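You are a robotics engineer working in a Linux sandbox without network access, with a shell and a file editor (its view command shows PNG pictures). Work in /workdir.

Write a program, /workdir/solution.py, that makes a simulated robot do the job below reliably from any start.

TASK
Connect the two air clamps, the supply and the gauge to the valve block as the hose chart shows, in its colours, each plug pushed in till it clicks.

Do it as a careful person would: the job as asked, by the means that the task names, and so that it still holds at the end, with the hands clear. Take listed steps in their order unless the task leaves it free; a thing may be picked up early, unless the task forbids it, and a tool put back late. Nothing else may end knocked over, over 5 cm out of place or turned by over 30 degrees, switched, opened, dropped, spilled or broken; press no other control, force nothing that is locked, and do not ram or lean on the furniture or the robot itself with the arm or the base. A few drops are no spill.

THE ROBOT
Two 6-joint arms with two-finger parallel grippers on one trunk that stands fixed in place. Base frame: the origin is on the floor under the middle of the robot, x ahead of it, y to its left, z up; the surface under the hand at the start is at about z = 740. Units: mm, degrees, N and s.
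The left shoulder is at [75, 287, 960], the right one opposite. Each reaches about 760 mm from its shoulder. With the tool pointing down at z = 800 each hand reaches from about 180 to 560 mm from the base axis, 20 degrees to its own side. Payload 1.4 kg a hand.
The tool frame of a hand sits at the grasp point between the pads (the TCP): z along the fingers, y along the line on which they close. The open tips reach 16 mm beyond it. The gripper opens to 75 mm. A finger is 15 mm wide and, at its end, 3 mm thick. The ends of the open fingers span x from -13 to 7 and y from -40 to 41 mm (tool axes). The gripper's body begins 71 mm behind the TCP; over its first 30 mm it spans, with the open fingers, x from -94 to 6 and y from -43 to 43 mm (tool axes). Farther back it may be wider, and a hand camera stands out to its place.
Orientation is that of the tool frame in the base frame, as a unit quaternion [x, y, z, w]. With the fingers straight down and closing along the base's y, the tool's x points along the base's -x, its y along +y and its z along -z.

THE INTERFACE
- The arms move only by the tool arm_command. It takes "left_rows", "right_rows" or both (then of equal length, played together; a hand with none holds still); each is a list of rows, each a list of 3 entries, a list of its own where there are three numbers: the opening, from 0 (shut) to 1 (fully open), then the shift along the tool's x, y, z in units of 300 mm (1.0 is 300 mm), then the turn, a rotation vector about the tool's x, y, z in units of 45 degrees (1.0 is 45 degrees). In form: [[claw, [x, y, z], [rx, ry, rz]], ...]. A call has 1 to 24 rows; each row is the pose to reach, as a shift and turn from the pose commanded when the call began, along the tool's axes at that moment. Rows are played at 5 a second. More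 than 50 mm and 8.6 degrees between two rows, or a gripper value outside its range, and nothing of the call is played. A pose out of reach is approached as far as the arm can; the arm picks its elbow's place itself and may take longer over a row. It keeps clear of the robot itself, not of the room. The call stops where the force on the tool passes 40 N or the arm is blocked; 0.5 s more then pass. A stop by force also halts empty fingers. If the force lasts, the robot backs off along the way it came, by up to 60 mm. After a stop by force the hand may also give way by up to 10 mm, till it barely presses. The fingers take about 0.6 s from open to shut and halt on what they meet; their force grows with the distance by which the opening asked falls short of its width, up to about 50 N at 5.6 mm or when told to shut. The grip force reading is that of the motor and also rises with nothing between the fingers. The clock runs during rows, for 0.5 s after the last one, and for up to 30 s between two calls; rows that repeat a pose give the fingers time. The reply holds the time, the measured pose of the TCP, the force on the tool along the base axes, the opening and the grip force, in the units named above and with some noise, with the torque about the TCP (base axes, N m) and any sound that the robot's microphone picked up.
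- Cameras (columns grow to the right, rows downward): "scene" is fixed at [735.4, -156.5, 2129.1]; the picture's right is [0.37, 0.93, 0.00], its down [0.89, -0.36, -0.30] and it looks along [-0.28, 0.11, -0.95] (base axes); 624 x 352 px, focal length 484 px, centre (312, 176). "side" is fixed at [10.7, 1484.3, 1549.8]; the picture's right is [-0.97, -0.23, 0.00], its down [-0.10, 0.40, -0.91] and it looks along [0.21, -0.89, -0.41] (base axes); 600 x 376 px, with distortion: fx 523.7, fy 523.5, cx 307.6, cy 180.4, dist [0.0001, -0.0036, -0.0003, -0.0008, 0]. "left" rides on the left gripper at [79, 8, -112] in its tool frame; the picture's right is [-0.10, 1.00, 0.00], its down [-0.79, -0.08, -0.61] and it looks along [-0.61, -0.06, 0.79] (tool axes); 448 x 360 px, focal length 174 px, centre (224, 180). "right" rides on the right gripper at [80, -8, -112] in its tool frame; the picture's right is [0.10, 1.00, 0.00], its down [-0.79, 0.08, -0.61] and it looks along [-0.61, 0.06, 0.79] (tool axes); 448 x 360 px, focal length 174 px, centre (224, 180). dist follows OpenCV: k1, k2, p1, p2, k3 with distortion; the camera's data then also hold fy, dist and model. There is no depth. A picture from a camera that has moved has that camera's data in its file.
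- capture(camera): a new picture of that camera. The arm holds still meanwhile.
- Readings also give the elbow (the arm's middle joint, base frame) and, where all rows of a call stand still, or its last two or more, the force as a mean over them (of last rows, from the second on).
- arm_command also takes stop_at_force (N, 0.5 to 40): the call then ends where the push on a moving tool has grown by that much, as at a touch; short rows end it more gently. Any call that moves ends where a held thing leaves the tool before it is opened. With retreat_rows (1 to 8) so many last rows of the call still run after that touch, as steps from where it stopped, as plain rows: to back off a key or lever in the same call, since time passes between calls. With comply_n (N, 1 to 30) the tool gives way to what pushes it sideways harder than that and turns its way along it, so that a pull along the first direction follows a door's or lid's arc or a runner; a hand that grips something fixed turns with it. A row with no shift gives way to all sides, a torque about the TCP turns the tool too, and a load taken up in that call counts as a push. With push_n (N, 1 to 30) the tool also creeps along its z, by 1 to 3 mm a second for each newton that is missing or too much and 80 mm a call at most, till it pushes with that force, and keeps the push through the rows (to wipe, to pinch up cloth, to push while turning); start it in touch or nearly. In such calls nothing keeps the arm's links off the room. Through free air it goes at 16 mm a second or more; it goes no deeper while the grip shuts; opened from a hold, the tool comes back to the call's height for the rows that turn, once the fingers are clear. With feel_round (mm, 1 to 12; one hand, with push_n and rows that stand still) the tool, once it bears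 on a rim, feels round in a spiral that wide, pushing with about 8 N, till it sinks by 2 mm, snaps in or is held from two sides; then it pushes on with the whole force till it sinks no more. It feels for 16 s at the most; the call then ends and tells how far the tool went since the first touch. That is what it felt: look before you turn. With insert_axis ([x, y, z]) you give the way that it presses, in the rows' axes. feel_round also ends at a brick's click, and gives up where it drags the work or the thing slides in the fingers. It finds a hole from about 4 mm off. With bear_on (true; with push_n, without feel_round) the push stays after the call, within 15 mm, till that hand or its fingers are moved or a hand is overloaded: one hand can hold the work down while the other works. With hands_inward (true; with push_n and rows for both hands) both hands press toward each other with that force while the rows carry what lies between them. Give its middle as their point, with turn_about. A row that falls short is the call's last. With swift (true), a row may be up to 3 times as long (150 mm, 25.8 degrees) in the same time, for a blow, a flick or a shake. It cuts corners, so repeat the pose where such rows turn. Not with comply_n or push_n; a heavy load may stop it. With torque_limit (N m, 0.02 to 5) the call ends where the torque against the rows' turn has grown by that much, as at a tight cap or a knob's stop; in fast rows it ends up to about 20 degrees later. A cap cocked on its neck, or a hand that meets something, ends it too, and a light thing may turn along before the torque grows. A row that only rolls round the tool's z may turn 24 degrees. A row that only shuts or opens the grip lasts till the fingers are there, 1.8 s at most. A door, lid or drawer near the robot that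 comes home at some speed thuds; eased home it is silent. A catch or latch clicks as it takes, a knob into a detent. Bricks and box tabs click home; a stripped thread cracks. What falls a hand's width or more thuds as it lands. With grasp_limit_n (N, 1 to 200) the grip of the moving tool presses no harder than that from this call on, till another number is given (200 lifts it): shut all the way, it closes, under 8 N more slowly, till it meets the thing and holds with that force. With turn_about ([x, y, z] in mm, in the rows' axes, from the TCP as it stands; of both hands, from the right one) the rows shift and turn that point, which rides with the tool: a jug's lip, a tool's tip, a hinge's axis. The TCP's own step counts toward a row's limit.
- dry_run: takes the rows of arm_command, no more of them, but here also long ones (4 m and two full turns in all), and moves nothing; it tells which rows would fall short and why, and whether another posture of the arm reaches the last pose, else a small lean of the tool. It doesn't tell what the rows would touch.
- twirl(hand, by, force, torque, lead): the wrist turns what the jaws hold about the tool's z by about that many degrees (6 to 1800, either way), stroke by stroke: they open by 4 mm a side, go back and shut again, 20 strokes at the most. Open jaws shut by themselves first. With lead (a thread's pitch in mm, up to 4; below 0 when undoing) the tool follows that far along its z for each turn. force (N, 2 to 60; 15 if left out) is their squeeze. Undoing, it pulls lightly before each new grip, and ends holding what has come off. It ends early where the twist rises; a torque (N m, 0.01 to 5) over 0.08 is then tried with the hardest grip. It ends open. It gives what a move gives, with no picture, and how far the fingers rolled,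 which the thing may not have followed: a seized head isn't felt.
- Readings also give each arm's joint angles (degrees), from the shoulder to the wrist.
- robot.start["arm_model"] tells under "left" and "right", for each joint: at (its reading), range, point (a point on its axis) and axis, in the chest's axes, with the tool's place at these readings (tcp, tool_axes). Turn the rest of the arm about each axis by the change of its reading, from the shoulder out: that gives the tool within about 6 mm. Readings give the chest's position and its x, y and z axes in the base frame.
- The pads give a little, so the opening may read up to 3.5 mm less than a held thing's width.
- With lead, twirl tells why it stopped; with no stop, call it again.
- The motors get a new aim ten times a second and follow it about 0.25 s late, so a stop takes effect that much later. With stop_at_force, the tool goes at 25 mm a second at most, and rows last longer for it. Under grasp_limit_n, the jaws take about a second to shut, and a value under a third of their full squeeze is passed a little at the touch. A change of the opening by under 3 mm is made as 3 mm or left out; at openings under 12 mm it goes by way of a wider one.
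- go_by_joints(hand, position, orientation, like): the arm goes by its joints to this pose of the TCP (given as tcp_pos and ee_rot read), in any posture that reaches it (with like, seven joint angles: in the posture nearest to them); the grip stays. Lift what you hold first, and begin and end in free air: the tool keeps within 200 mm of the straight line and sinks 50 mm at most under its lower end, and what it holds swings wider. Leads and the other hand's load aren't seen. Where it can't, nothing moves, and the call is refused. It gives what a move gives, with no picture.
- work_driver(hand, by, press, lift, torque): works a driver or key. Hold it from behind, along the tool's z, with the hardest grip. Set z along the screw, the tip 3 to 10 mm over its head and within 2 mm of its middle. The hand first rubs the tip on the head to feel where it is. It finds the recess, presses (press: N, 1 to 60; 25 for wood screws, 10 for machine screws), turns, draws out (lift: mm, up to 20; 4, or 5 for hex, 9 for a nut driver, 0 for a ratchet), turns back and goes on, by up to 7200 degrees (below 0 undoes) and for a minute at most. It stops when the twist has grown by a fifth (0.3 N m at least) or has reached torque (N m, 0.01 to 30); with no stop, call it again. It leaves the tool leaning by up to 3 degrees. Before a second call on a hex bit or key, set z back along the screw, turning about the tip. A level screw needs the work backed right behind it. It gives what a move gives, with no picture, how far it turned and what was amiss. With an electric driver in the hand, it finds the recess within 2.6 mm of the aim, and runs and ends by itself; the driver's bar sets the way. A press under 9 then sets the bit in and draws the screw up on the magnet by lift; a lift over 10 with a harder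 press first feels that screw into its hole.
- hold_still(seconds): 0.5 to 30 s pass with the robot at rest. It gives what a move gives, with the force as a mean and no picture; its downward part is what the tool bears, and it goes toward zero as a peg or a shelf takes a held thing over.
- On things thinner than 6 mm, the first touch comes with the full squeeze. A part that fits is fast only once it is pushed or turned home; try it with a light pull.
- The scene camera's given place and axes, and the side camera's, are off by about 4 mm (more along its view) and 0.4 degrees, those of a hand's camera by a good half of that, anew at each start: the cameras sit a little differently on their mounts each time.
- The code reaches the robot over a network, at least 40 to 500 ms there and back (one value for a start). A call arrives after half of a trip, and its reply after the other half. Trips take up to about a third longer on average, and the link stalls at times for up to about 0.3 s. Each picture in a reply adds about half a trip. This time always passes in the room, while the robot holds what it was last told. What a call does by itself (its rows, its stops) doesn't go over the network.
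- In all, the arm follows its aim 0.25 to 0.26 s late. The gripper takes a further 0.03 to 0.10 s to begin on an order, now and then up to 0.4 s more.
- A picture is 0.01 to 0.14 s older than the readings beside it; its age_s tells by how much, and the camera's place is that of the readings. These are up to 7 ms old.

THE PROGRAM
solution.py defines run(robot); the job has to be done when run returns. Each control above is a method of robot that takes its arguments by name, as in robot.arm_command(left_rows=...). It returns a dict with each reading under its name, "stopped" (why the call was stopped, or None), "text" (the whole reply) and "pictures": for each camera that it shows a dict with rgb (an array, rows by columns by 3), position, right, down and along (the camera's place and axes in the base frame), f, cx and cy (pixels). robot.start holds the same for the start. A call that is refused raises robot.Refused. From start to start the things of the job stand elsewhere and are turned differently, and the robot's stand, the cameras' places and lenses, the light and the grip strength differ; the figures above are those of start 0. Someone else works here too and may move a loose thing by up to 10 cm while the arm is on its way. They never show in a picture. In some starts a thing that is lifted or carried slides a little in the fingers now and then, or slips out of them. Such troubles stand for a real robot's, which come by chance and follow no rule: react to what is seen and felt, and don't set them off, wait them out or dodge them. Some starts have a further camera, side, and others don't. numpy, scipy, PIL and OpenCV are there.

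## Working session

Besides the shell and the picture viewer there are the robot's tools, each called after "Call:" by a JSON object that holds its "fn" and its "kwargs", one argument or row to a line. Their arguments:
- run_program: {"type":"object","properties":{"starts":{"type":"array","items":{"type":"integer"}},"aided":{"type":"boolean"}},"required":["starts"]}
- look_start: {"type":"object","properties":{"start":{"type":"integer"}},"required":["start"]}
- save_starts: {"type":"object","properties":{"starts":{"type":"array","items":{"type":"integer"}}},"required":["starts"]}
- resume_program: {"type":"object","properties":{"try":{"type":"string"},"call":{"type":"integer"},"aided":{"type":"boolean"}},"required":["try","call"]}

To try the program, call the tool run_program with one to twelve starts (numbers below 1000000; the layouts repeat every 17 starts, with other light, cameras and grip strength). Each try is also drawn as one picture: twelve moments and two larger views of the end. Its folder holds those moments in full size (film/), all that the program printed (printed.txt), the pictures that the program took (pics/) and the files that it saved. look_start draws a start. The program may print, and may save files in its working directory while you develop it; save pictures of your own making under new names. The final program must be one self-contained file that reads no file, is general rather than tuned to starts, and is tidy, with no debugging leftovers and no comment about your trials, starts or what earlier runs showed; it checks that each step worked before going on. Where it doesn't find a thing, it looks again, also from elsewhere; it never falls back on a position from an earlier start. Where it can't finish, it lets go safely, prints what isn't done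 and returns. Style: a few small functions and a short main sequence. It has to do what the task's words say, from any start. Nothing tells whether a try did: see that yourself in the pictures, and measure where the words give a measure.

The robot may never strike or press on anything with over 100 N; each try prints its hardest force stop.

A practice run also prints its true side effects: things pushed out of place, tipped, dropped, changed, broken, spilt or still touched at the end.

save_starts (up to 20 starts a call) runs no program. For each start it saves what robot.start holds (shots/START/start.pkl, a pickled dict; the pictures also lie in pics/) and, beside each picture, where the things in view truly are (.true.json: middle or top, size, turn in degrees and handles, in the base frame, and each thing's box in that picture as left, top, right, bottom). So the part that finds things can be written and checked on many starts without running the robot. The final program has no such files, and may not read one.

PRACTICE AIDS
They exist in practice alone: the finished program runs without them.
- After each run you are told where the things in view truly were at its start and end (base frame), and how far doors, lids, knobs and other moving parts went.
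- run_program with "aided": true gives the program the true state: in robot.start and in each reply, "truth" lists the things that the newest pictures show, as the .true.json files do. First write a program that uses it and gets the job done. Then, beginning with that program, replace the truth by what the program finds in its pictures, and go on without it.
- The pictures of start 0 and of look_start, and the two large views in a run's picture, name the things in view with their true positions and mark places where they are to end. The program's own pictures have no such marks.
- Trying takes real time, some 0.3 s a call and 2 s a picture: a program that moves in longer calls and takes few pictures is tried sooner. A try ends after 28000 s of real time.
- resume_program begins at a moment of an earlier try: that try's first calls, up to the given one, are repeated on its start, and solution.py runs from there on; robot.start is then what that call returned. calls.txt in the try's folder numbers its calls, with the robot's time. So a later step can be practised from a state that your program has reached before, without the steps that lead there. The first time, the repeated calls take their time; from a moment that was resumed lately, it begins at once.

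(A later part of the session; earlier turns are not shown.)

```bash
cd /workdir && ls && wc -l src/*.py && cat src/core.py
```

```text
__pycache__
ba.py
dev.py
head0.py
kin.py
lib.py
mk.sh
mont.py
pics
runs
shots
solution.py
src
src_v0
start0
t_det.py
t_reach.py
v.png
v0.png
v1.png
v2.png
  288 src/core.py
   75 src/dbg.py
   22 src/e1.py
   15 src/e2.py
   40 src/e3.py
   20 src/e4.py
  241 src/job.py
  169 src/plug.py
  870 total
import itertools
from dataclasses import dataclass

import cv2
import numpy as np
from scipy import ndimage as ndi
from scipy.optimize import least_squares
from scipy.spatial.transform import Rotation as Rot

TABLE_Z, PORT_Z = 740.0, 785.3
PORT_Y = np.array([346, 242, 198, 110, 66, 22, -22, -66, -110, -198, -242, -346.0])
PORTS = np.array([[0, y, PORT_Z] for y in PORT_Y])
PORT_NAMES = ["SUPPLY OUT", "A HOLD", "A FREE", *(f"valve {k}" for k in range(1, 7)), "B HOLD", "B FREE", "GAUGE IN"]
CHART = [("red", 2, 4), ("blue", 1, 5), ("yellow", 0, 3), ("red", 6, 10), ("blue", 7, 9), ("white", 8, 11)]
NOSE, SLEEVE, SLEEVE_R, FERRULE, FERRULE_R, HOSE_R, HOSE_LENGTH = 28.0, 14.0, 7.5, 24.0, 4.75, 3.0, 375.0
TILT, OPEN_GAP, PUSH_N, PULL_N = 30.0, 28.0, 33.0, 11.0
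GRIP = np.array([-11, 0, 11.5])
AHEAD, LEFT, UP = np.eye(3)
norm = np.linalg.norm


def turn(vector):
    return Rot.from_rotvec(vector, degrees=True).as_matrix()


def turn_of(matrix):
    return Rot.from_matrix(matrix).as_rotvec(degrees=True)


def tool_axes(yaw, tilt):
    """Fingers down, leaning forward by tilt, heading yaw."""
    return turn([0, 0, yaw]) @ turn([0, 180 - tilt, 0])


class View:
    """A colour-balanced picture and the pose of its camera."""

    def __init__(self, picture):
        rgb = picture["rgb"].astype(np.float32)
        total = rgb.sum(2) + 1
        grey = (np.ptp(rgb, axis=2) < 0.12 * total) & (total > 90) & (total < 600)
        self.rgb = rgb / (3 * np.median(rgb[grey] / total[grey, None], axis=0))
        self.place = np.array(picture["position"], float)
        self.axes = np.array([picture["right"], picture["down"], picture["along"]], float).T
        self.f = picture["f"]
        self.centre = np.array([picture["cx"], picture["cy"]]) - 0.5

    def project(self, points):
        local = (np.asarray(points) - self.place) @ self.axes
        return local[..., :2] / np.maximum(local[..., 2:], 1) * self.f + self.centre

    def at_height(self, pixels, z):
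        flat = (np.asarray(pixels, float) - self.centre) / self.f
        rays = flat @ self.axes[:, :2].T + self.axes[:, 2]
        return self.place + rays * (z - self.place[2]) / np.minimum(rays[..., 2:], -0.01)


def find_bores(view):
    """Pixel centres of dark spots that are ringed by brass."""
    r, g, b = cv2.GaussianBlur(view.rgb, (0, 0), 0.6).transpose(2, 0, 1)
    brass = np.clip(np.minimum(r - b, 3 * (g - b)) * (r > 0.98 * g) / (r + 15), 0, 0.55)

    def around(image, radius):
        image = cv2.GaussianBlur(image, (0, 0), radius / 6)
        shifts = [np.float32([[1, 0, radius * np.cos(a)], [0, 1, radius * np.sin(a)]])
                  for a in np.arange(12) * np.pi / 6]
        return np.sort([cv2.warpAffine(image, s, image.shape[::-1]) for s in shifts], axis=0)

    radii = (3, 3.8, 4.8, 6, 7.5, 9.5)
    scores = np.array([around(brass, k)[1] * np.clip(
        1 - cv2.GaussianBlur(r, (0, 0), k / 5) / (around(r, k)[2] + 1), 0, 1) for k in radii])
    best, bores = scores.max(0), []
    for v, u in zip(*np.nonzero((best == ndi.maximum_filter(best, 9)) & (best > 0.07))):
        radius = radii[scores[:, v, u].argmax()]
        k = int(1.2 * radius) + 1
        if min(u, v) < k or u + k >= r.shape[1] or v + k >= r.shape[0]:
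            continue
        vs, us = np.mgrid[v - k:v + k + 1, u - k:u + k + 1]
        patch, centre = view.rgb[vs, us, 0], np.array([u, v], float)
        for _ in range(4):
            d = np.hypot(us - centre[0], vs - centre[1]) / radius
            ring, dark = np.median(patch[abs(d - 1) < 0.2]), patch[d < 0.5].min()
            weight = np.clip(0.8 * ring + 0.2 * dark - patch, 0, 0.6 * abs(ring - dark))
            weight = weight * np.clip((0.8 - d) * radius + 0.5, 0, 1) + 1e-6
            centre = np.array([(weight * us).sum(), (weight * vs).sum()]) / weight.sum()
        bores.append(centre)
    return np.array(bores).reshape(-1, 2)


def match_row(bores):
    """Pairs (port, pixel) if the bores show the row's spacing unmistakably."""
    bores = bores[np.argsort(-bores[:, 0])]
    found = set()
    for picks in itertools.combinations(range(len(bores)), 3):
        if min(np.diff(picks)) < 2 or picks[2] - picks[0] < len(bores) - 4:
            continue
        (u0, v0), _, (u2, v2) = bores[list(picks)]
        us = bores[list(picks), 0]
        for ports in itertools.combinations(range(len(PORT_Y)), 3):
            y = PORT_Y[list(ports)]
            a, b, c = np.linalg.lstsq(np.c_[y, np.ones(3), -us * y], us, rcond=None)[0]
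            u = (a * PORT_Y + b) / (c * PORT_Y + 1)
            gaps = norm(np.c_[u, v0 + (u - u0) * (v2 - v0) / (u2 - u0)][:, None] - bores, axis=2)
            if abs(c) < 1.5e-3:
                found.add(tuple((k, gaps[k].argmin()) for k in np.nonzero(gaps.min(1) < 1.2)[0]))
    ranked = sorted(found, key=len, reverse=True)
    if not ranked or len(ranked[0]) < 7:
        return []
    if any(len(k) >= len(ranked[0]) and not set(k) & set(ranked[0]) for k in ranked):
        return []
    return [(port, bores[i]) for port, i in ranked[0]]


class Row:
    """Kalman estimate of the row of ports (x, y, yaw) and of the errors in both arms' readings.

    An arm's errors are six joint offsets, a shift of the tool, and a slack that changes as it moves.
    """

    ARM_SIGMA = np.array([0.7, 1.2, 1.5, 3, 1.2, 2.5, 5, 4, 5, 1.3, 1.3, 1.3, 0.3, 0.6, 0.3])

    def __init__(self):
        self.state = np.r_[500.0, np.zeros(32)]
        self.cov = np.diag(np.r_[200, 200, 6, self.ARM_SIGMA, self.ARM_SIGMA] ** 2)
        self.filled = set()

    def forget_slack(self, own, travel):
        keep, slack = np.exp(-travel / 150), np.arange(own.stop - 6, own.stop)
        self.state[slack] *= keep
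        self.cov[slack] *= keep
        self.cov[:, slack] *= keep
        self.cov[slack, slack] += (1 - keep ** 2) * self.ARM_SIGMA[-6:] ** 2

    def update(self, predict, pairs):
        """Takes in the pairs (port, pixel) that agree with predict(state) and returns their ports."""
        whiten = np.linalg.inv(np.linalg.cholesky(self.cov))
        while pairs:
            ports, pixels = [k for k, _ in pairs], np.array([pixel for _, pixel in pairs])
            fit = least_squares(lambda x: np.r_[whiten @ (x - self.state), (predict(x)[ports] - pixels).ravel() / 0.25],
                                self.state, method="lm")
            miss = norm(fit.fun[len(fit.x):].reshape(-1, 2), axis=1)
            if miss.max() < 2.5 and norm(fit.fun[:len(fit.x)]) < 6:
                self.state, self.cov = fit.x, np.linalg.inv(fit.jac.T @ fit.jac)
                return ports
            del pairs[miss.argmax()]
        return []


class Arm:
    """One soft-jointed arm. Its poses are true ones in the row's frame, unless they are called read."""

    STIFFNESS = np.array([80, 80, 80, 10, 10, 10.0])
    PLAY = np.array([0.35, 1.1, -0.95, 0.85, 0.75, 0.6])

    def __init__(self, robot, side, row):
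        self.robot, self.side, self.row, self.reply = robot, side, row, robot.start
        self.sign, self.own = (1, slice(3, 18)) if side == "left" else (-1, slice(18, 33))
        model = robot.start["arm_model"][side]
        self.used = np.any(model["axis"], axis=1)
        self.joints = [np.array(model[key])[self.used] for key in ("axis", "point", "at")]
        self.limits = np.array(model["range"])[self.used].T + [[4], [-4]]
        self.tool = np.array(model["tcp"]), np.array(model["tool_axes"]).T
        self.gap, self.oriented = OPEN_GAP, False
        self.take(robot.start)
        self.aim = self.looked = self.reading

    def take(self, reply):
        self.reply, self.angles = reply, np.array(reply[f"{self.side}_joint angles"])[self.used]
        self.reading = np.array(reply[f"{self.side}_tcp_pos"]), Rot.from_quat(reply[f"{self.side}_ee_rot"]).as_matrix()
        self.width = reply[f"{self.side}_finger_gap"]
        self.jacobian = self.chain(self.angles)[2]

    def chain(self, angles):
        """Read tool place, tool axes and Jacobian (per degree) at these joint angles."""
        R, t, lines = np.eye(3), np.zeros(3), []
        for axis, point, at, angle in zip(*self.joints, angles):
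            axis, point = R @ axis, R @ point + t
            step = turn(axis * (angle - at))
            R, t = step @ R, step @ (t - point) + point
            lines.append((axis, point))
        tcp = R @ self.tool[0] + t
        jacobian = np.array([np.r_[np.radians(np.cross(axis, tcp - point)), axis] for axis, point in lines]).T
        return tcp + self.reply["chest position"], R @ self.tool[1], jacobian

    def correction(self, state):
        """The shift and the turn that take the read pose of the tool to the true one."""
        (p, R), own, back = self.reading, state[self.own], turn(-state[2] * UP)
        error = self.jacobian @ own[:6] + np.r_[R @ own[6:9], 0, 0, 0] + own[9:]
        return back @ (p + error[:3] - np.r_[state[:2], 0]), back @ turn(error[3:]), back

    def pose(self):
        p, twist, _ = self.correction(self.row.state)
        return p, twist @ self.reading[1]

    def as_read(self, p, R):
        here, twist, back = self.correction(self.row.state)
        return self.reading[0] + (p - here) @ back, twist.T @ R

    def reaches(self, p, R):
        (p, R), angles = self.as_read(p, R), self.angles
        for _ in range(25):
            q, S, J = self.chain(angles)
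            miss = np.r_[p - q, turn_of(R @ S.T)]
            if norm(miss) < 1:
                return True
            step = np.linalg.solve(J.T @ J + 0.01 * np.eye(6), J.T @ miss)
            angles = np.clip(angles + step * min(1, 20 / abs(step).max()), *self.limits)
        return False

    def look(self):
        """Takes a picture, refines the estimate by the bores in it and corrects its pose."""
        return self.register(self.robot.capture(camera=self.side)["pictures"][self.side])

    def register(self, picture):
        view, row, (tcp, R) = View(picture), self.row, self.reading
        place, axes = view.place, view.axes
        row.forget_slack(self.own, 2 + norm(tcp - self.looked[0]) + 3 * norm(turn_of(R @ self.looked[1].T)))
        self.looked = tcp, R

        def predict(state):
            p, twist, _ = self.correction(state)
            view.place, view.axes = p + twist @ (place - tcp), twist @ axes
            return view.project(PORTS)

        bores, pairs = find_bores(view), []
        if not self.oriented:
            pairs = match_row(bores)
        elif len(bores):
            gaps = norm(predict(row.state)[:, None] - bores, axis=2)
            depth = (PORTS - view.place) @ view.axes[:, 2]
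            pairs = [(k, bores[gaps[k].argmin()]) for k in range(len(gaps))
                     if k not in row.filled and depth[k] > 50 and gaps[k].min() * depth[k] / view.f < 14]
        view.ports = row.update(predict, pairs)
        self.oriented |= len(view.ports) > 5
        predict(row.state)
        view.tool, view.gap = self.pose(), self.width
        return view

    def play(self, poses, stride=42):
        """Plays read poses in as many rows and calls as it takes. Tells whether it got through."""
        steps, (p0, R0) = [], self.aim
        for p, R in poses:
            twist = turn_of(R @ R0.T)
            n = int(1 + max(norm(p - p0) / stride, norm(twist) / 8))
            steps += [(p0 + (p - p0) * k / n, turn(twist * k / n) @ R0) for k in range(1, n + 1)]
            p0, R0 = p, R
        for part in np.array_split(np.arange(len(steps)), (len(steps) + 23) // 24):
            p, R = self.aim
            rows = [[self.gap / 75, list(R.T @ (q - p) / 300), list(turn_of(R.T @ S) / 45)]
                    for q, S in steps[part[0]:part[-1] + 1]]
            self.take(self.robot.arm_command(**{f"{self.side}_rows": rows}))
            self.aim = self.reading if self.reply["stopped"] else steps[part[-1]]
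            if self.reply["stopped"]:
                return False
        return True

    def move(self, *poses, stride=42):
        """Goes through the poses and comes to rest."""
        return self.play([self.as_read(*pose) for pose in poses + poses[-1:]], stride)

    def wobble(self, p, R):
        """Goes to a pose with a dying wobble, which leaves no joint held off it by friction."""
        (p, R), swing = self.as_read(p, R), self.jacobian @ self.PLAY * 1.8
        sizes = (-1.0) ** np.arange(11) * np.linspace(1, 0, 11)
        return self.play([(p + swing[:3] * size, turn(swing[3:] * size) @ R) for size in sizes])

    def settle(self, p, R, tolerance, tries=3):
        """Wobbles home, aiming off by what the tool fell short. Returns the place that it aimed at."""
        aim = p
        for _ in range(tries):
            self.wobble(aim, R)
            miss = self.pose()[0] - p
            aim = aim - 0.7 * np.clip(miss, -6, 6)
            if norm(miss) < tolerance:
                break
        return aim

    def press(self, p, R, force, rows=10):
        """Bears on along the row's x with a force that swells and fades, bending the joints so the tool stays put."""
        (p, R), (tcp, axes, _) = self.as_read(p, R), self.chain(self.angles)
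        torques = np.degrees(self.jacobian[:3].T @ turn(self.row.state[2] * UP)[:, 0]) * force / 1000
        shares = 1 - abs(np.arange(1 - rows, rows + 1) / rows)
        bent = [self.chain(self.angles + share * np.degrees(torques / self.STIFFNESS)) for share in shares]
        return self.play([(p + q - tcp, S @ axes.T @ R) for q, S, _ in bent])

    def grip(self, gap):
        self.gap = gap
        self.play([self.aim] * 2)
```

```bash
cd /workdir && cat src/plug.py
```

```text
@dataclass(eq=False)
class Plug:
    """A plug's colour, the middle of its sleeve, and its axes (x towards the nose)."""

    colour: str
    centre: np.ndarray
    axes: np.ndarray
    score: float = 1.0
    port: int = None

    def at(self, along, aside=0.0, up=0.0):
        return self.centre + np.stack(np.broadcast_arrays(along, aside, up), -1) @ self.axes.T

    @property
    def yaw(self):
        return np.degrees(np.arctan2(self.axes[1, 0], self.axes[0, 0]))


def sample(image, pixels):
    return ndi.map_coordinates(image, np.moveaxis(pixels[..., ::-1], -1, 0), order=1)


def tint(view, colour):
    """How strongly each pixel shows a hose colour."""
    r, g, b = view.rgb.transpose(2, 0, 1)
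    if colour == "white":
        size = int(28 * view.f / max(view.place[2] - TABLE_Z, 120))
        return ndi.white_tophat(view.rgb.min(2), size)
    return {"red": r - g - abs(g - b), "blue": b - (r + g) / 2, "yellow": np.minimum(r, g) - b}[colour]


def cover(view, colour):
    """The share of each pixel that a hose or sleeve of this colour covers."""
    image = cv2.GaussianBlur(tint(view, colour), (0, 0), 0.6)
    floor = 0.55 * np.median(view.rgb[:150]) * (2 if colour in ("white", "yellow") else 1)
    return np.clip(image / np.maximum(0.8 * ndi.maximum_filter(image, 7), floor), 0, 1)


def in_sight(view, points):
    """Which points are in the picture and not behind the fingers."""
    (tcp, R), pixels = view.tool, view.project(points)
    eye, ends = (view.place - tcp) @ R, (points - tcp) @ R
    _, y, z = np.moveaxis(eye + (ends - eye) * (eye[0] / np.maximum(eye[0] - ends[..., :1], 1)), -1, 0)
    aside = abs(y) - view.gap / 2
    covered = (z < -45) | (z < 18) & (aside > -2) & (aside < 4 + 0.5 * (16 - z))
    return ~covered & (abs(pixels - view.centre) < view.centre - 1).all(-1)


def grid(*axes):
    return np.stack(np.meshgrid(*axes, indexing="ij"), -1).reshape(-1, len(axes))


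def find_plugs(view, colour, spots):
    """Plugs lying at any of the spots: a thick sleeve, then a steel ferrule, then the hose."""
    image, steel = cover(view, colour), colour != "white"
    disc = grid([-3, 3], [-3, 3], [2])
    spots = spots[sample(image, view.project(spots[:, None] + disc)).min(1) > 0.55]
    yaws = np.arange(-180, 180, 7.5)
    along = turn(np.outer(yaws, UP))[:, :, 0]
    aside = np.cross(along, (view.place - spots)[:, None])
    aside /= norm(aside, axis=2, keepdims=True)
    frames = np.stack([along + 0 * aside, aside, np.cross(aside, along)], 2)

    def seen(*axes):
        return sample(image, view.project(spots[:, None, None] + grid(*axes) @ frames)).mean(2)

    scores = (seen([-11, -6, 0, 6, 11], [-5, 0, 5], [6]) ** 2 * np.minimum(1, 0.2 + seen([-30, -36, -42], [0], [3]))
              * (1 - 0.6 * seen([-9, 0, 9], [-11, 11], [0])) * (1 - 0.6 * seen([-22, -28], [-7.5, 7.5], [0]))
              * (1 - 0.7 * seen([24, 34], [-6, 6], [2])) * (1 - 0.5 * seen([38], [0], [2]))
              * (1 - steel * seen([-21, -18], [-2, 2], [4.5])))
    plugs = []
    for k in np.argsort(-scores.max(1)):
        if scores[k].max() > 0.3 and all(norm(spots[k] - plug.centre) > 13 for plug in plugs):
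            plugs.append(Plug(colour, spots[k], turn(yaws[scores[k].argmax()] * UP), scores[k].max()))
    return plugs


def outline(eye, collar):
    """Points, tangents and inner points of the coloured outline, in the plug's own axes."""
    x = np.array([1.0, 0, 0])
    angles = np.arange(28) * np.pi / 14
    ring = np.c_[0 * angles, np.cos(angles), np.sin(angles)]
    parts = []
    for end in (-1, 1):
        points = end * SLEEVE * x + SLEEVE_R * ring
        facing = ((eye - points) * ring).sum(1) > 0
        keep = facing != (end * eye[0] > SLEEVE)
        parts.append((points[keep], np.cross(x, ring)[keep], 0 * points[keep]))
    middle, reach = np.arctan2(eye[2], eye[1]), np.hypot(eye[1], eye[2])
    for radius, places in ((SLEEVE_R, np.linspace(-12, 12, 9)), (HOSE_R, np.linspace(-40, -31, 4))):
        for sign in (-1, 1):
            angle = middle + sign * np.arccos(min(1, radius / reach))
            inner = np.outer(places, x)
            parts.append((inner + radius * np.array([0, np.cos(angle), np.sin(angle)]), 0 * inner + x, inner))
    points, tangents, inner = map(np.concatenate, zip(*parts))
    rays = points[:, None] + np.linspace(0.01, 0.4, 40)[:, None] * (eye - points)[:, None]
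    along, off = rays[..., 0], norm(rays[..., 1:], axis=2)
    hidden = ((along < -SLEEVE) & (along > -FERRULE - 10) & (off < FERRULE_R + 0.5)).any(1) & (points[:, 0] > -FERRULE)
    parts = [(points[~hidden], tangents[~hidden], inner[~hidden])]
    if collar and eye[0] < -3 * FERRULE:
        near = ring[ring @ eye > 0.6 * reach]
        parts.append((FERRULE_R * near - SLEEVE * x, np.cross(x, near), SLEEVE_R * near - SLEEVE * x))
    return tuple(map(np.concatenate, zip(*parts)))


def fit_plug(view, guess, sigma, spans=(5, 3, 2, 1.5)):
    """Refines a plug on its outline (sigma: along, aside, up, pitch, yaw); the score is the share of it seen."""
    image, step = cv2.GaussianBlur(tint(view, guess.colour), (0, 0), 0.5), np.zeros(5)

    def posed(step):
        return guess.centre + guess.axes @ step[:3], guess.axes @ turn([0, step[3], step[4]])

    for span in spans:
        c, A = posed(step)
        points, tangents, inner = outline((view.place - c) @ A, guess.colour != "white")
        pixels, ahead, inside = (view.project(c + q @ A.T) for q in (points, points + tangents, inner))
        normals = (ahead - pixels)[:, ::-1] * [1, -1]
        normals *= (np.sign(((inside - pixels) * normals).sum(1)) / (norm(normals, axis=1) + 1e-9))[:, None]
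        offsets = np.arange(-span, span + 0.05, 0.1)
        line = pixels[:, None] + offsets[:, None] * normals[:, None]
        rise = sample(image, line + 0.7 * normals[:, None]) - sample(image, line - 0.7 * normals[:, None])
        best = (rise * np.exp(-0.4 * (offsets / span) ** 2)).argmax(1)
        edges, strength = line[np.arange(len(line)), best], rise.max(1)
        weight = np.clip(strength / (0.5 * np.percentile(strength, 70) + 5), 0, 1)

        def misses(step):
            c, A = posed(step)
            return ((view.project(c + points @ A.T) - edges) * normals).sum(1)

        def residual(step):
            miss = misses(step) / (0.25 * span)
            return np.r_[step / sigma, weight * np.sign(miss) * np.sqrt(np.log1p(miss ** 2))]

        step = least_squares(residual, step, method="lm").x
    return Plug(guess.colour, *posed(step), np.mean((abs(misses(step)) < 0.7) & (weight > 0.5)))


def trace_half(view, image, plug, steps=31, beam=300):
    """The likeliest ways from a plug to the middle of its hose: ends on the table plane, headings and costs."""
    starts, bends = grid(np.arange(-4, 4.1, 1), np.arange(-12, 12.1, 4)), np.arange(-20, 20.1, 4)
    points, yaws = plug.at(-FERRULE, starts[:, 0]), plug.yaw + 180 + starts[:, 1]
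    costs, last = ((starts / [4, 12]) ** 2).sum(1), np.zeros(len(starts))
    stride, rise = HOSE_LENGTH / 2 / steps, points[0, 2] - TABLE_Z - HOSE_R
    for k in range(1, steps + 1):
        old, new = np.divmod(np.arange(len(points) * len(bends)), len(bends))
        costs = costs[old] + (bends[new] / 30) ** 2 + ((bends[new] - last[old]) / 16) ** 2
        yaws, last = yaws[old] + bends[new], bends[new]
        points = points[old] + stride * np.c_[np.cos(np.radians(yaws)), np.sin(np.radians(yaws)), 0 * yaws]
        points[:, 2] = TABLE_Z + HOSE_R + rise * np.exp(-(k * stride / 165) ** 2)
        costs += np.where(in_sight(view, points), 1 - sample(image, view.project(points)), 0.4)
        order = np.argsort(costs)
        cells = np.round(np.c_[points[order, :2] / 2, yaws[order] / 8]) @ [1e6, 1e3, 1]
        keep = order[np.sort(np.unique(cells, return_index=True)[1])[:beam]]
        points, yaws, last, costs = points[keep], yaws[keep], last[keep], costs[keep]
    return view.at_height(view.project(points), TABLE_Z + HOSE_R), np.radians(yaws), costs


def link_costs(view, plugs):
    """For each two plugs of one colour, how badly a hose of the known length between them fits the picture."""
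    image = cover(view, plugs[0].colour)
    halves, links = [trace_half(view, image, plug) for plug in plugs], np.zeros((len(plugs), len(plugs)))
    for i, j in itertools.combinations(range(len(plugs)), 2):
        (p, a, cost_p), (q, b, cost_q) = halves[i], halves[j]
        gap = ((q[:, 0] + 1j * q[:, 1]) - (p[:, 0] + 1j * p[:, 1])[:, None]) * np.exp(-1j * a)[:, None]
        misfit = (gap.real / 7) ** 2 + (gap.imag / 4) ** 2 + (1 + np.cos(b - a[:, None])) / 0.04
        links[i, j] = links[j, i] = min(40, (cost_p[:, None] + cost_q + misfit).min())
    return links
```

```bash
cd /workdir && cat src/job.py && cat src/dbg.py && cat lib.py mont.py mk.sh
```

```text
def park(arm):
    arm.move((np.array([230, arm.sign * 400, 980]) - np.r_[arm.row.state[:2], 0], tool_axes(0, 0)))


def find_row(arm):
    """Looks for the row of ports, then at it from several sides to learn the arm's errors."""
    for x, y, z, tilt in ((330, 60, 900, 40), (360, 160, 900, 35), (300, -20, 880, 40), (400, 60, 920, 30)):
        arm.move((np.array([x, arm.sign * y, z]) - np.r_[arm.row.state[:2], 0], tool_axes(0, tilt)))
        arm.look()
        if arm.oriented:
            break
    else:
        return False
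    for x, y, z, yaw, tilt in ((-80, 70, 830, 0, 35), (-110, 330, 850, -25, 30), (-90, 180, 830, 25, 25)):
        arm.move((np.array([x, arm.sign * y, z]), tool_axes(arm.sign * yaw, tilt)))
        arm.look()
    return True


def seated(colour, port):
    return Plug(colour, PORTS[port] - SLEEVE * AHEAD, np.eye(3), port=port)


def survey(arm):
    """Two near views and a far one of this arm's side."""
    views = []
    for x, y, z in ((-200, 150, 950), (-80, 320, 860), (-80, 110, 860)):
        arm.move((np.array([x, arm.sign * y, z]), tool_axes(0, 0)))
        views.append(arm.look())
    return views


def loose_plugs(views, colour, filled):
    """The plugs of one colour that lie on the table, each as its best view shows it."""
    spots, found = grid(np.arange(-330, 10, 2.5), np.arange(-650, 650, 2.5), [TABLE_Z + SLEEVE_R]), []
    for view in views:
        fitted = view.at_height(view.project(PORTS[sorted(filled)] - SLEEVE * AHEAD), TABLE_Z + SLEEVE_R)
        for guess in find_plugs(view, colour, spots[in_sight(view, spots)]):
            plug = fit_plug(view, guess, np.array([4, 4, 1.5, 3, 8]), (3, 2, 1.5))
            if plug.score * guess.score > 0.3 and plug.score > 0.55 and (norm(fitted - guess.centre, axis=1) > 12).all():
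                plug.score *= guess.score * min(1, 300 / norm(view.place - plug.centre))
                found.append(plug)
    plugs = []
    for plug in sorted(found, key=lambda plug: -plug.score):
        if all(norm(plug.centre - other.centre) > 14 for other in plugs):
            plugs.append(plug)
    return plugs


def pair_up(view, ends):
    """The pairs of ends that most likely belong to one hose each."""
    links = link_costs(view, ends) - 25
    pairs = [pair for pair in itertools.combinations(range(len(ends)), 2) if links[pair] < 0]
    choices = [()] + [(pair,) for pair in pairs]
    choices += [two for two in itertools.combinations(pairs, 2) if not set(two[0]) & set(two[1])]
    best = min(choices, key=lambda choice: sum(links[pair] for pair in choice))
    return [(ends[i], ends[j]) for i, j in best]


def open_jobs(views, colour, filled):
    """Pairs (plug, port): the loose plugs of this colour whose port is known."""
    routes = [ports for c, *ports in CHART if c == colour and not filled.issuperset(ports)]
    if not routes:
        return []
    loose = loose_plugs(views, colour, filled)[:4]
    ends = [seated(colour, port) for route in routes for port in route if port in filled] + loose
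    if len(routes) == 1 and len(ends) == 2:
        hoses = [ends]
    else:
        hoses = pair_up(views[0], ends) if loose else []
    fresh, jobs = [route for route in routes if filled.isdisjoint(route)], []
    hoses.sort(key=lambda hose: -hose[0].centre[1] - hose[1].centre[1])
    for k, (one, other) in enumerate(hoses):
        if one.port is not None and other.port is None:
            jobs += [(other, sum(route) - one.port) for route in routes if one.port in route]
        elif one.port is None and fresh:
            on_left = k == 0 if len(hoses) == 2 else one.centre[1] + other.centre[1] > 0
            swap = (other.centre - one.centre) @ (one.axes[:, 1] + other.axes[:, 1]) > 0
            jobs += zip((other, one) if swap else (one, other), fresh[0 if on_left else -1])
    return jobs


def grasp_pose(plug):
    p = plug.at(*GRIP)
    return np.r_[p[:2], max(p[2], TABLE_Z + SLEEVE_R + GRIP[2])], plug.axes @ tool_axes(0, TILT)


def clutter(views, plug, filled):
    """How much lies where the fingers go down, or stands in their way above."""
    feet = plug.at(*grid(np.arange(-16, 7, 3), [-17, -14.5, -12, 12, 14.5, 17], [-3]).T)
    view = min(views, key=lambda view: abs((view.place - plug.centre) @ plug.axes[:, 1]) / (view.place[2] - TABLE_Z)
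               + norm(view.place - plug.centre) / 500 + 3 * (1 - in_sight(view, feet).mean()))
    lying = sum(sample(cover(view, colour), view.project(feet)) for colour in ("red", "blue", "yellow", "white"))
    fingers = plug.at(np.arange(-35, 6, 10))
    above = [norm(fingers[:, None, :2] - seated("", port).at(np.arange(-100, 20, 10))[:, :2], axis=2).min()
             for port in filled]
    return 6 * np.mean(lying > 0.5) + sum(max(0, 1 - gap / 42) for gap in above) * 2


def pick(arm, plug):
    """Finds the plug again from close by and takes it by the back of its sleeve."""
    arm.gap = OPEN_GAP
    p, R = grasp_pose(plug)
    arm.move((p - 35 * R[:, 2] + 55 * UP, R), (p - 35 * R[:, 2], R))
    for _ in range(3):
        view = arm.look()
        near = find_plugs(view, plug.colour, plug.centre + grid(*[np.arange(-18, 19, 1.5)] * 2, [0]))
        near = [other for other in near if other.axes[:, 0] @ plug.axes[:, 0] > 0.85]
        if not near:
            return False
        guess = min(near, key=lambda other: norm(other.centre - plug.centre) + 0.4 * abs(other.yaw - plug.yaw))
        plug = fit_plug(view, guess, np.array([6, 3, 4, 4, 6]), (5, 3, 2, 1.5, 1.5))
        (p, R), (here, axes) = grasp_pose(plug), arm.pose()
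        if abs((p - here) @ R[:, 1]) < 6 and norm(turn_of(R @ axes.T)) < 10:
            break
        arm.move((p - 35 * R[:, 2], R))
    arm.move((p - 12 * R[:, 2], R))
    arm.settle(p, R, 2, 2)
    if norm(arm.pose()[0] - p) > 6:
        return False
    arm.grip(0)
    return 11.5 < arm.width < 15.5


def held_plug(arm, colour):
    """The plug between the fingers in the tool's frame, if it sits well enough to be pushed in."""
    view = arm.look()
    p, R = view.tool
    axes = R @ tool_axes(0, TILT).T
    guesses = [Plug(colour, p - axes @ (GRIP + shift), axes) for shift in ([0, 0, 0], [6, 0, 0], [-6, 0, 0])]
    plug = max((fit_plug(view, guess, np.array([4, 2, 2, 8, 1.5])) for guess in guesses), key=lambda plug: plug.score)
    ahead = (plug.centre - p) @ plug.axes[:, 0]
    if arm.width < 11 or plug.score < 0.6 or not 4 < ahead < 20 or norm(turn_of(plug.axes @ axes.T)) > 14:
        return None
    return Plug(colour, (plug.centre - p) @ R, R.T @ plug.axes)


def offer(held, nose):
    """The tool pose that has the held plug level, with its nose there."""
    R = turn(AHEAD * -np.degrees(np.arcsin((held.axes.T)[2, 1]))) @ held.axes.T
    return nose - R @ held.at(NOSE), R


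def carry(arm, port):
    """Draws the held plug clear of the sockets and brings it before the port, over any fitted ones."""
    (p, R), goal = arm.pose(), PORTS[port] + GRIP + [-NOSE - 22, 0, -3]
    low, high = sorted((p[1], goal[1]))
    height = goal[2] + 38 * any(low - 30 < PORT_Y[k] < high + 30 for k in arm.row.filled)
    clear = np.array([min(p[0], -70), p[1], p[2] + 10])
    level = tool_axes(0, TILT)
    arm.move((clear, R), (np.r_[clear[:2], height], R), (np.array([-80, goal[1], height]), level), (goal, level), stride=20)
    arm.wobble(goal, level)


def insert(arm, colour, port):
    """Lines the held plug up with the bore, pushes it home and tries it with a light pull."""
    for aside in (0, 0, 1.2, -1.2):
        held = held_plug(arm, colour)
        if held is None:
            return False
        mouth, R = offer(held, PORTS[port] + aside * LEFT)
        aim = arm.settle(mouth - 4 * AHEAD, R, 1) + 4 * AHEAD
        for advance in (3, 8):
            arm.wobble(aim + advance * AHEAD, R)
        if arm.pose()[0][0] - mouth[0] > 3:
            for force in (PUSH_N, PUSH_N + 3):
                arm.press(aim + 12 * AHEAD, R, force)
                home = arm.pose()[0]
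                arm.press(np.r_[home[0], aim[1:]], R, -PULL_N, 5)
                if arm.pose()[0][0] > max(home[0] - 3, mouth[0] + 11):
                    return True
                break
        arm.move((mouth + [-22, 0, -3], R))
        arm.wobble(mouth + [-22, 0, -3], R)
    return False


def let_go(arm):
    arm.grip(OPEN_GAP)
    p, R = arm.pose()
    arm.move((p - 40 * R[:, 2], R), (np.r_[p[:2] - 50 * R[:2, 2], 870], R))


def put_down(arm):
    p, R = arm.pose()
    back = np.array([-120, p[1], p[2]])
    arm.move((back, R), (np.r_[back[:2], TABLE_Z + SLEEVE_R + GRIP[2]], R), stride=15)


def connect(arm, plug, port):
    done = False
    if pick(arm, plug):
        carry(arm, port)
        done = insert(arm, plug.colour, port)
        if not done:
            put_down(arm)
    let_go(arm)
    return done


def next_job(arm, failures):
    """The plug on this arm's side that is easiest to take, and its port."""
    views, filled, options = survey(arm), arm.row.filled, []
    for colour in ("red", "blue", "yellow", "white"):
        for plug, port in open_jobs(views, colour, filled):
            if arm.sign * PORT_Y[port] > 0 and arm.reaches(*grasp_pose(plug)):
                options.append((clutter(views, plug, filled) + failures[port] + 0.15 * ORDER.index(min(port, 11 - port)), plug, port))
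    return min(options, key=lambda option: option[0], default=None), options


ORDER = [2, 4, 0, 3, 1, 5]


def run(robot):
    row = Row()
    arms = [Arm(robot, side, row) for side in ("right", "left")]
    park(arms[1])
    for arm in arms:
        find_row(arm)
        park(arm)
    work(arms)


def work(arms):
    row = arms[0].row
    failures = np.zeros(len(PORTS))
    for arm in arms[::-1] * 2:
        for _ in range(9):
            if all(port in row.filled for port in range(12) if arm.sign * PORT_Y[port] > 0):
                break
            job, _ = next_job(arm, failures)
            if job is None:
                break
            _, plug, port = job
            if connect(arm, plug, port):
                row.filled.add(port)
            else:
                failures[port] += 0.5
        park(arm)

import pickle as _pk, time as _tm, sys as _sys, traceback as _tb
np.set_printoptions(suppress=True,precision=1,linewidth=170,floatmode='fixed',sign=' ')
LOG=[];EV=[];TAG=[''];TRUTH=[None];CALLS=[0];ARMS={}
class _Counting:
    def __init__(s,r): s._r=r;s.start=r.start;s.Refused=r.Refused
    def __getattr__(s,n):
        f=getattr(s._r,n)
        def g(**k):
            r=f(**k);CALLS[0]+=1
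            x=[l for l in r['text'].split('\n') if not l.startswith(('left','right','clock','chest','stops so','taken'))]
            if x: P('   !',[y[:90] for y in x])
            return r
        return g
def P(*a): print(f'[{CALLS[0]}]',*a)
def _look(self):
    r=self.robot.capture(camera=self.side);picture=r['pictures'][self.side];TRUTH[0]=r.get('truth')
    v=self.register(picture)
    LOG.append(dict(pic=picture,side=self.side,place=v.place,axes=v.axes,tool=v.tool,gap=v.gap,seen=v.ports,angles=self.angles,reading=self.reading,state=self.row.state.copy(),cov=self.row.cov.copy(),filled=set(self.row.filled),tag=_sys._getframe(1).f_code.co_name,truth=TRUTH[0],call=CALLS[0]))
    v.n=len(LOG)-1
    return v
Arm.look=_look
_init=Arm.__init__
def _i(self,*a): _init(self,*a);ARMS[self.side]=self
Arm.__init__=_i
SNAP={}
def snap():
    a=ARMS['left'];SNAP[CALLS[0]]=dict(state=a.row.state.copy(),cov=a.row.cov.copy(),filled=set(a.row.filled),arms={k:dict(aim=x.aim,gap=x.gap,looked=x.looked) for k,x in ARMS.items()})
def dump():
    _pk.dump(LOG,open('log.pkl','wb'));_pk.dump(SNAP,open('snap.pkl','wb'))
def rel(a):
    p,R=a.pose();k=abs(PORT_Y-p[1]).argmin();return f'{p-[0,PORT_Y[k],PORT_Z] if TAG[0]=="insert" else p} {turn_of(R@tool_axes(0,TILT).T)} w{a.width} t{a.reply["clock"]:.0f}'
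def wrap(name,after,owner=None):
    f=getattr(owner,name) if owner else globals()[name]
    def g(*a,**k):
        if not owner and name in('pick','insert','next_job','carry','let_go'): TAG[0]=name;snap()
        r=f(*a,**k);after(r,*a,**k);return r
    setattr(owner,name,g) if owner else globals().__setitem__(name,g)
def ps(p): return f'{p.colour} {p.centre} y{p.yaw:.0f} p{np.degrees(np.arcsin(p.axes[2,0])):.0f} s{p.score:.2f}'
def _nj(r,arm,*a):
    P('JOB',arm.side,'pic',len(LOG)-1,sorted(arm.row.filled))
    for c,p,k in sorted(r[1],key=lambda o:o[0]): print(f'      {c:.2f}',ps(p),'->',k)
wrap('next_job',_nj)
wrap('pick',lambda r,arm,p:P(' pick',r,rel(arm),'pic',len(LOG)-1))
wrap('carry',lambda r,arm,p:None)
wrap('let_go',lambda r,arm:None)
def _hp(r,arm,c):
    T=tool_axes(0,TILT);P('  held',None if r is None else (T@r.centre,turn_of(T@r.axes)),'w',arm.width,'ports',LOG[-1]['seen'],'pic',len(LOG)-1)
wrap('held_plug',_hp)
MOUTH=[None]
wrap('offer',lambda r,*a:MOUTH.__setitem__(0,r))
def _d(arm):
    p,R=arm.pose();return f'{p-MOUTH[0][0]} {turn_of(R@MOUTH[0][1].T)}'
wrap('wobble',lambda r,arm,p,R:TAG[0]=='insert' and P('   wob',p-MOUTH[0][0],'->',_d(arm)) or TAG[0]=='pick' and P('   wob',arm.pose()[0]-p),Arm)
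wrap('press',lambda r,arm,p,R,f,*a:P('   press',f,_d(arm),arm.width),Arm)
def _ins(r,arm,c,port):
    P(' insert',c,port,r)
wrap('insert',_ins)
_lc=link_costs
def link_costs(v,pl):
    r=_lc(v,pl);print('      links',pl[0].colour,[p.port if p.port is not None else int(p.centre[1]) for p in pl],r[np.triu_indices(len(pl),1)]);return r
_run=run
def run(robot):
    try: main(_Counting(robot))
    except Exception: _tb.print_exc(file=_sys.stdout)
    dump()
    print('FILLED',sorted(ARMS['left'].row.filled),'cpu',round(_tm.process_time()))
main=_run
def restore(robot,run,call):
    S=_pk.load(open(f'/workdir/runs/{run}/snap.pkl','rb'))[call];CALLS[0]=call
    row=Row();row.state,row.cov,row.filled=S['state'],S['cov'],S['filled']
    arms=[Arm(robot,s,row) for s in('right','left')] if 'left_joint angles' in robot.start else None
    for a in arms:
        a.__dict__.update(S['arms'][a.side]);a.oriented=True
    return arms
import pickle,sys,glob,numpy as np,cv2
from mont import mont
def load(*parts):
    g={}
    exec('\n'.join(open(f'/workdir/src/{p}.py').read() for p in parts),g);return g
def logs(run):
    return pickle.load(open(sorted(glob.glob(f'/workdir/runs/{run}*/log.pkl'))[0],'rb'))
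np.set_printoptions(suppress=True,precision=1,linewidth=170)
def vw(g,l):
    v=g['View'](l['pic']);v.place,v.axes,v.tool,v.gap,v.ports=l['place'],l['axes'],l['tool'],l['gap'],l['seen'];return v
def rowof(g,l):
    r=g['Row']();r.state=l['state'].copy();r.cov=l['cov'].copy();r.filled=set(l['filled']);return r
def bgr(l,Z=1,gamma=.8):
    im=(255*(l['pic']['rgb'][...,::-1]/255.)**gamma).astype(np.uint8)
    return cv2.resize(im,None,fx=Z,fy=Z,interpolation=cv2.INTER_CUBIC)
def up(im): return np.ascontiguousarray(im[::-1,::-1])
def dots(im,v,P,Z,col=(0,255,0),r=1):
    for q in (v.project(np.reshape(P,(-1,3)))+.5)*Z: cv2.circle(im,tuple(np.clip(q,-9999,9999).round().astype(int).tolist()),r,col,-1)
def crop(im,v,c,Z,half=(30,30)):
    u=((v.project(c)+.5)*Z).round().astype(int)
    return cv2.getRectSubPix(im,(int(2*half[0]*Z),int(2*half[1]*Z)),(float(u[0]),float(u[1])))
import cv2,numpy as np,sys,glob
def mont(ims,cols,scale=1,out='v.png',labels=None):
    ims=[cv2.resize(i,None,fx=scale,fy=scale,interpolation=cv2.INTER_CUBIC) for i in ims]
    H=max(i.shape[0] for i in ims);W=max(i.shape[1] for i in ims)
    rows=(len(ims)+cols-1)//cols
    o=np.zeros((rows*H,cols*W,3),np.uint8)
    for k,i in enumerate(ims):
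        o[k//cols*H:k//cols*H+i.shape[0],k%cols*W:k%cols*W+i.shape[1]]=i
        if labels: cv2.putText(o,str(labels[k]),(k%cols*W+3,k//cols*H+14),0,0.5,(0,255,0),1)
    cv2.imwrite(out,o)
if __name__=='__main__':
    fs=sys.argv[3:]
    mont([cv2.imread(f) for f in fs],int(sys.argv[1]),float(sys.argv[2]),labels=[f.split('/')[-1][:-4] for f in fs])
#!/bin/bash
cd /workdir; cat $(for f in "$@"; do echo src/$f.py; done) > solution.py; python3 -m py_compile solution.py
```

```bash
cd /workdir && ls runs/026_start1 && grep -n -i "heard" runs/026_start1/printed.txt | head -40; grep -c "" runs/026_start1/printed.txt; grep -n "insert\|JOB" runs/026_start1/printed.txt | head -80
```

```text
calls.txt
film
film.png
log.pkl
pics
printed.txt
snap.pkl
solution.py
18:[39]    ! ['heard: snap', 'stopped in row 11 (left hand): the arm was blocked; the commanded pose is now the measured']
193:[253]    ! ['heard: snap', 'stopped in row 11 (left hand): the arm was blocked; the commanded pose is now the measured']
196:[255]    ! ['heard: pop']
210:[270]    ! ['heard: snap', 'stopped in row 12 (left hand): the arm was blocked; the commanded pose is now the measured']
283:[373]    ! ['heard: snap', 'stopped in row 11 (right hand): the arm was blocked; the commanded pose is now the measure']
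311:[407]    ! ['heard: snap']
349:[470]    ! ['heard: snap', 'stopped in row 11 (right hand): the arm was blocked; the commanded pose is now the measure']
671
3:[25] JOB left pic 10 []
30:[50]  insert red 2 True
33:[58] JOB left pic 16 [2]
71:[99]  insert red 4 True
74:[107] JOB left pic 25 [2, 4]
119:[155]  insert yellow 0 False
121:[164] JOB left pic 34 [2, 4]
166:[215]  insert yellow 0 False
169:[224] JOB left pic 44 [2, 4]
213:[271]  insert yellow 0 True
216:[279] JOB left pic 54 [0, 2, 4]
232:[295]  insert blue 1 True
235:[303] JOB left pic 59 [0, 1, 2, 4]
243:[321] JOB left pic 65 [0, 1, 2, 4]
251:[334] JOB left pic 69 [0, 1, 2, 4]
258:[348] JOB right pic 73 [0, 1, 2, 4]
295:[384]  insert blue 9 True
297:[392] JOB right pic 80 [0, 1, 2, 4, 9]
314:[408]  insert blue 7 True
316:[416] JOB right pic 85 [0, 1, 2, 4, 7, 9]
323:[429] JOB right pic 89 [0, 1, 2, 4, 7, 9]
331:[443] JOB right pic 93 [0, 1, 2, 4, 7, 9]
338:[457] JOB right pic 97 [0, 1, 2, 4, 7, 9]
352:[471]  insert red 10 True
355:[479] JOB right pic 102 [0, 1, 2, 4, 7, 9, 10]
364:[493] JOB right pic 106 [0, 1, 2, 4, 7, 9, 10]
373:[507] JOB right pic 110 [0, 1, 2, 4, 7, 9, 10]
419:[560]  insert red 6 False
421:[570] JOB left pic 120 [0, 1, 2, 4, 7, 9, 10]
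428:[585] JOB left pic 125 [0, 1, 2, 4, 7, 9, 10]
435:[600] JOB left pic 130 [0, 1, 2, 4, 7, 9, 10]
442:[618] JOB left pic 136 [0, 1, 2, 4, 7, 9, 10]
450:[635] JOB left pic 142 [0, 1, 2, 4, 7, 9, 10]
464:[652]  insert yellow 3 False
466:[661] JOB left pic 148 [0, 1, 2, 4, 7, 9, 10]
500:[701]  insert yellow 3 False
501:[710] JOB left pic 156 [0, 1, 2, 4, 7, 9, 10]
507:[723] JOB left pic 160 [0, 1, 2, 4, 7, 9, 10]
553:[770]  insert yellow 3 False
556:[779] JOB left pic 168 [0, 1, 2, 4, 7, 9, 10]
562:[792] JOB right pic 173 [0, 1, 2, 4, 7, 9, 10]
571:[806] JOB right pic 177 [0, 1, 2, 4, 7, 9, 10]
580:[820] JOB right pic 181 [0, 1, 2, 4, 7, 9, 10]
589:[834] JOB right pic 185 [0, 1, 2, 4, 7, 9, 10]
627:[876]  insert white 11 False
630:[885] JOB right pic 193 [0, 1, 2, 4, 7, 9, 10]
639:[899] JOB right pic 197 [0, 1, 2, 4, 7, 9, 10]
648:[913] JOB right pic 201 [0, 1, 2, 4, 7, 9, 10]
656:[928] JOB right pic 206 [0, 1, 2, 4, 7, 9, 10]
664:[943] JOB right pic 211 [0, 1, 2, 4, 7, 9, 10]
```

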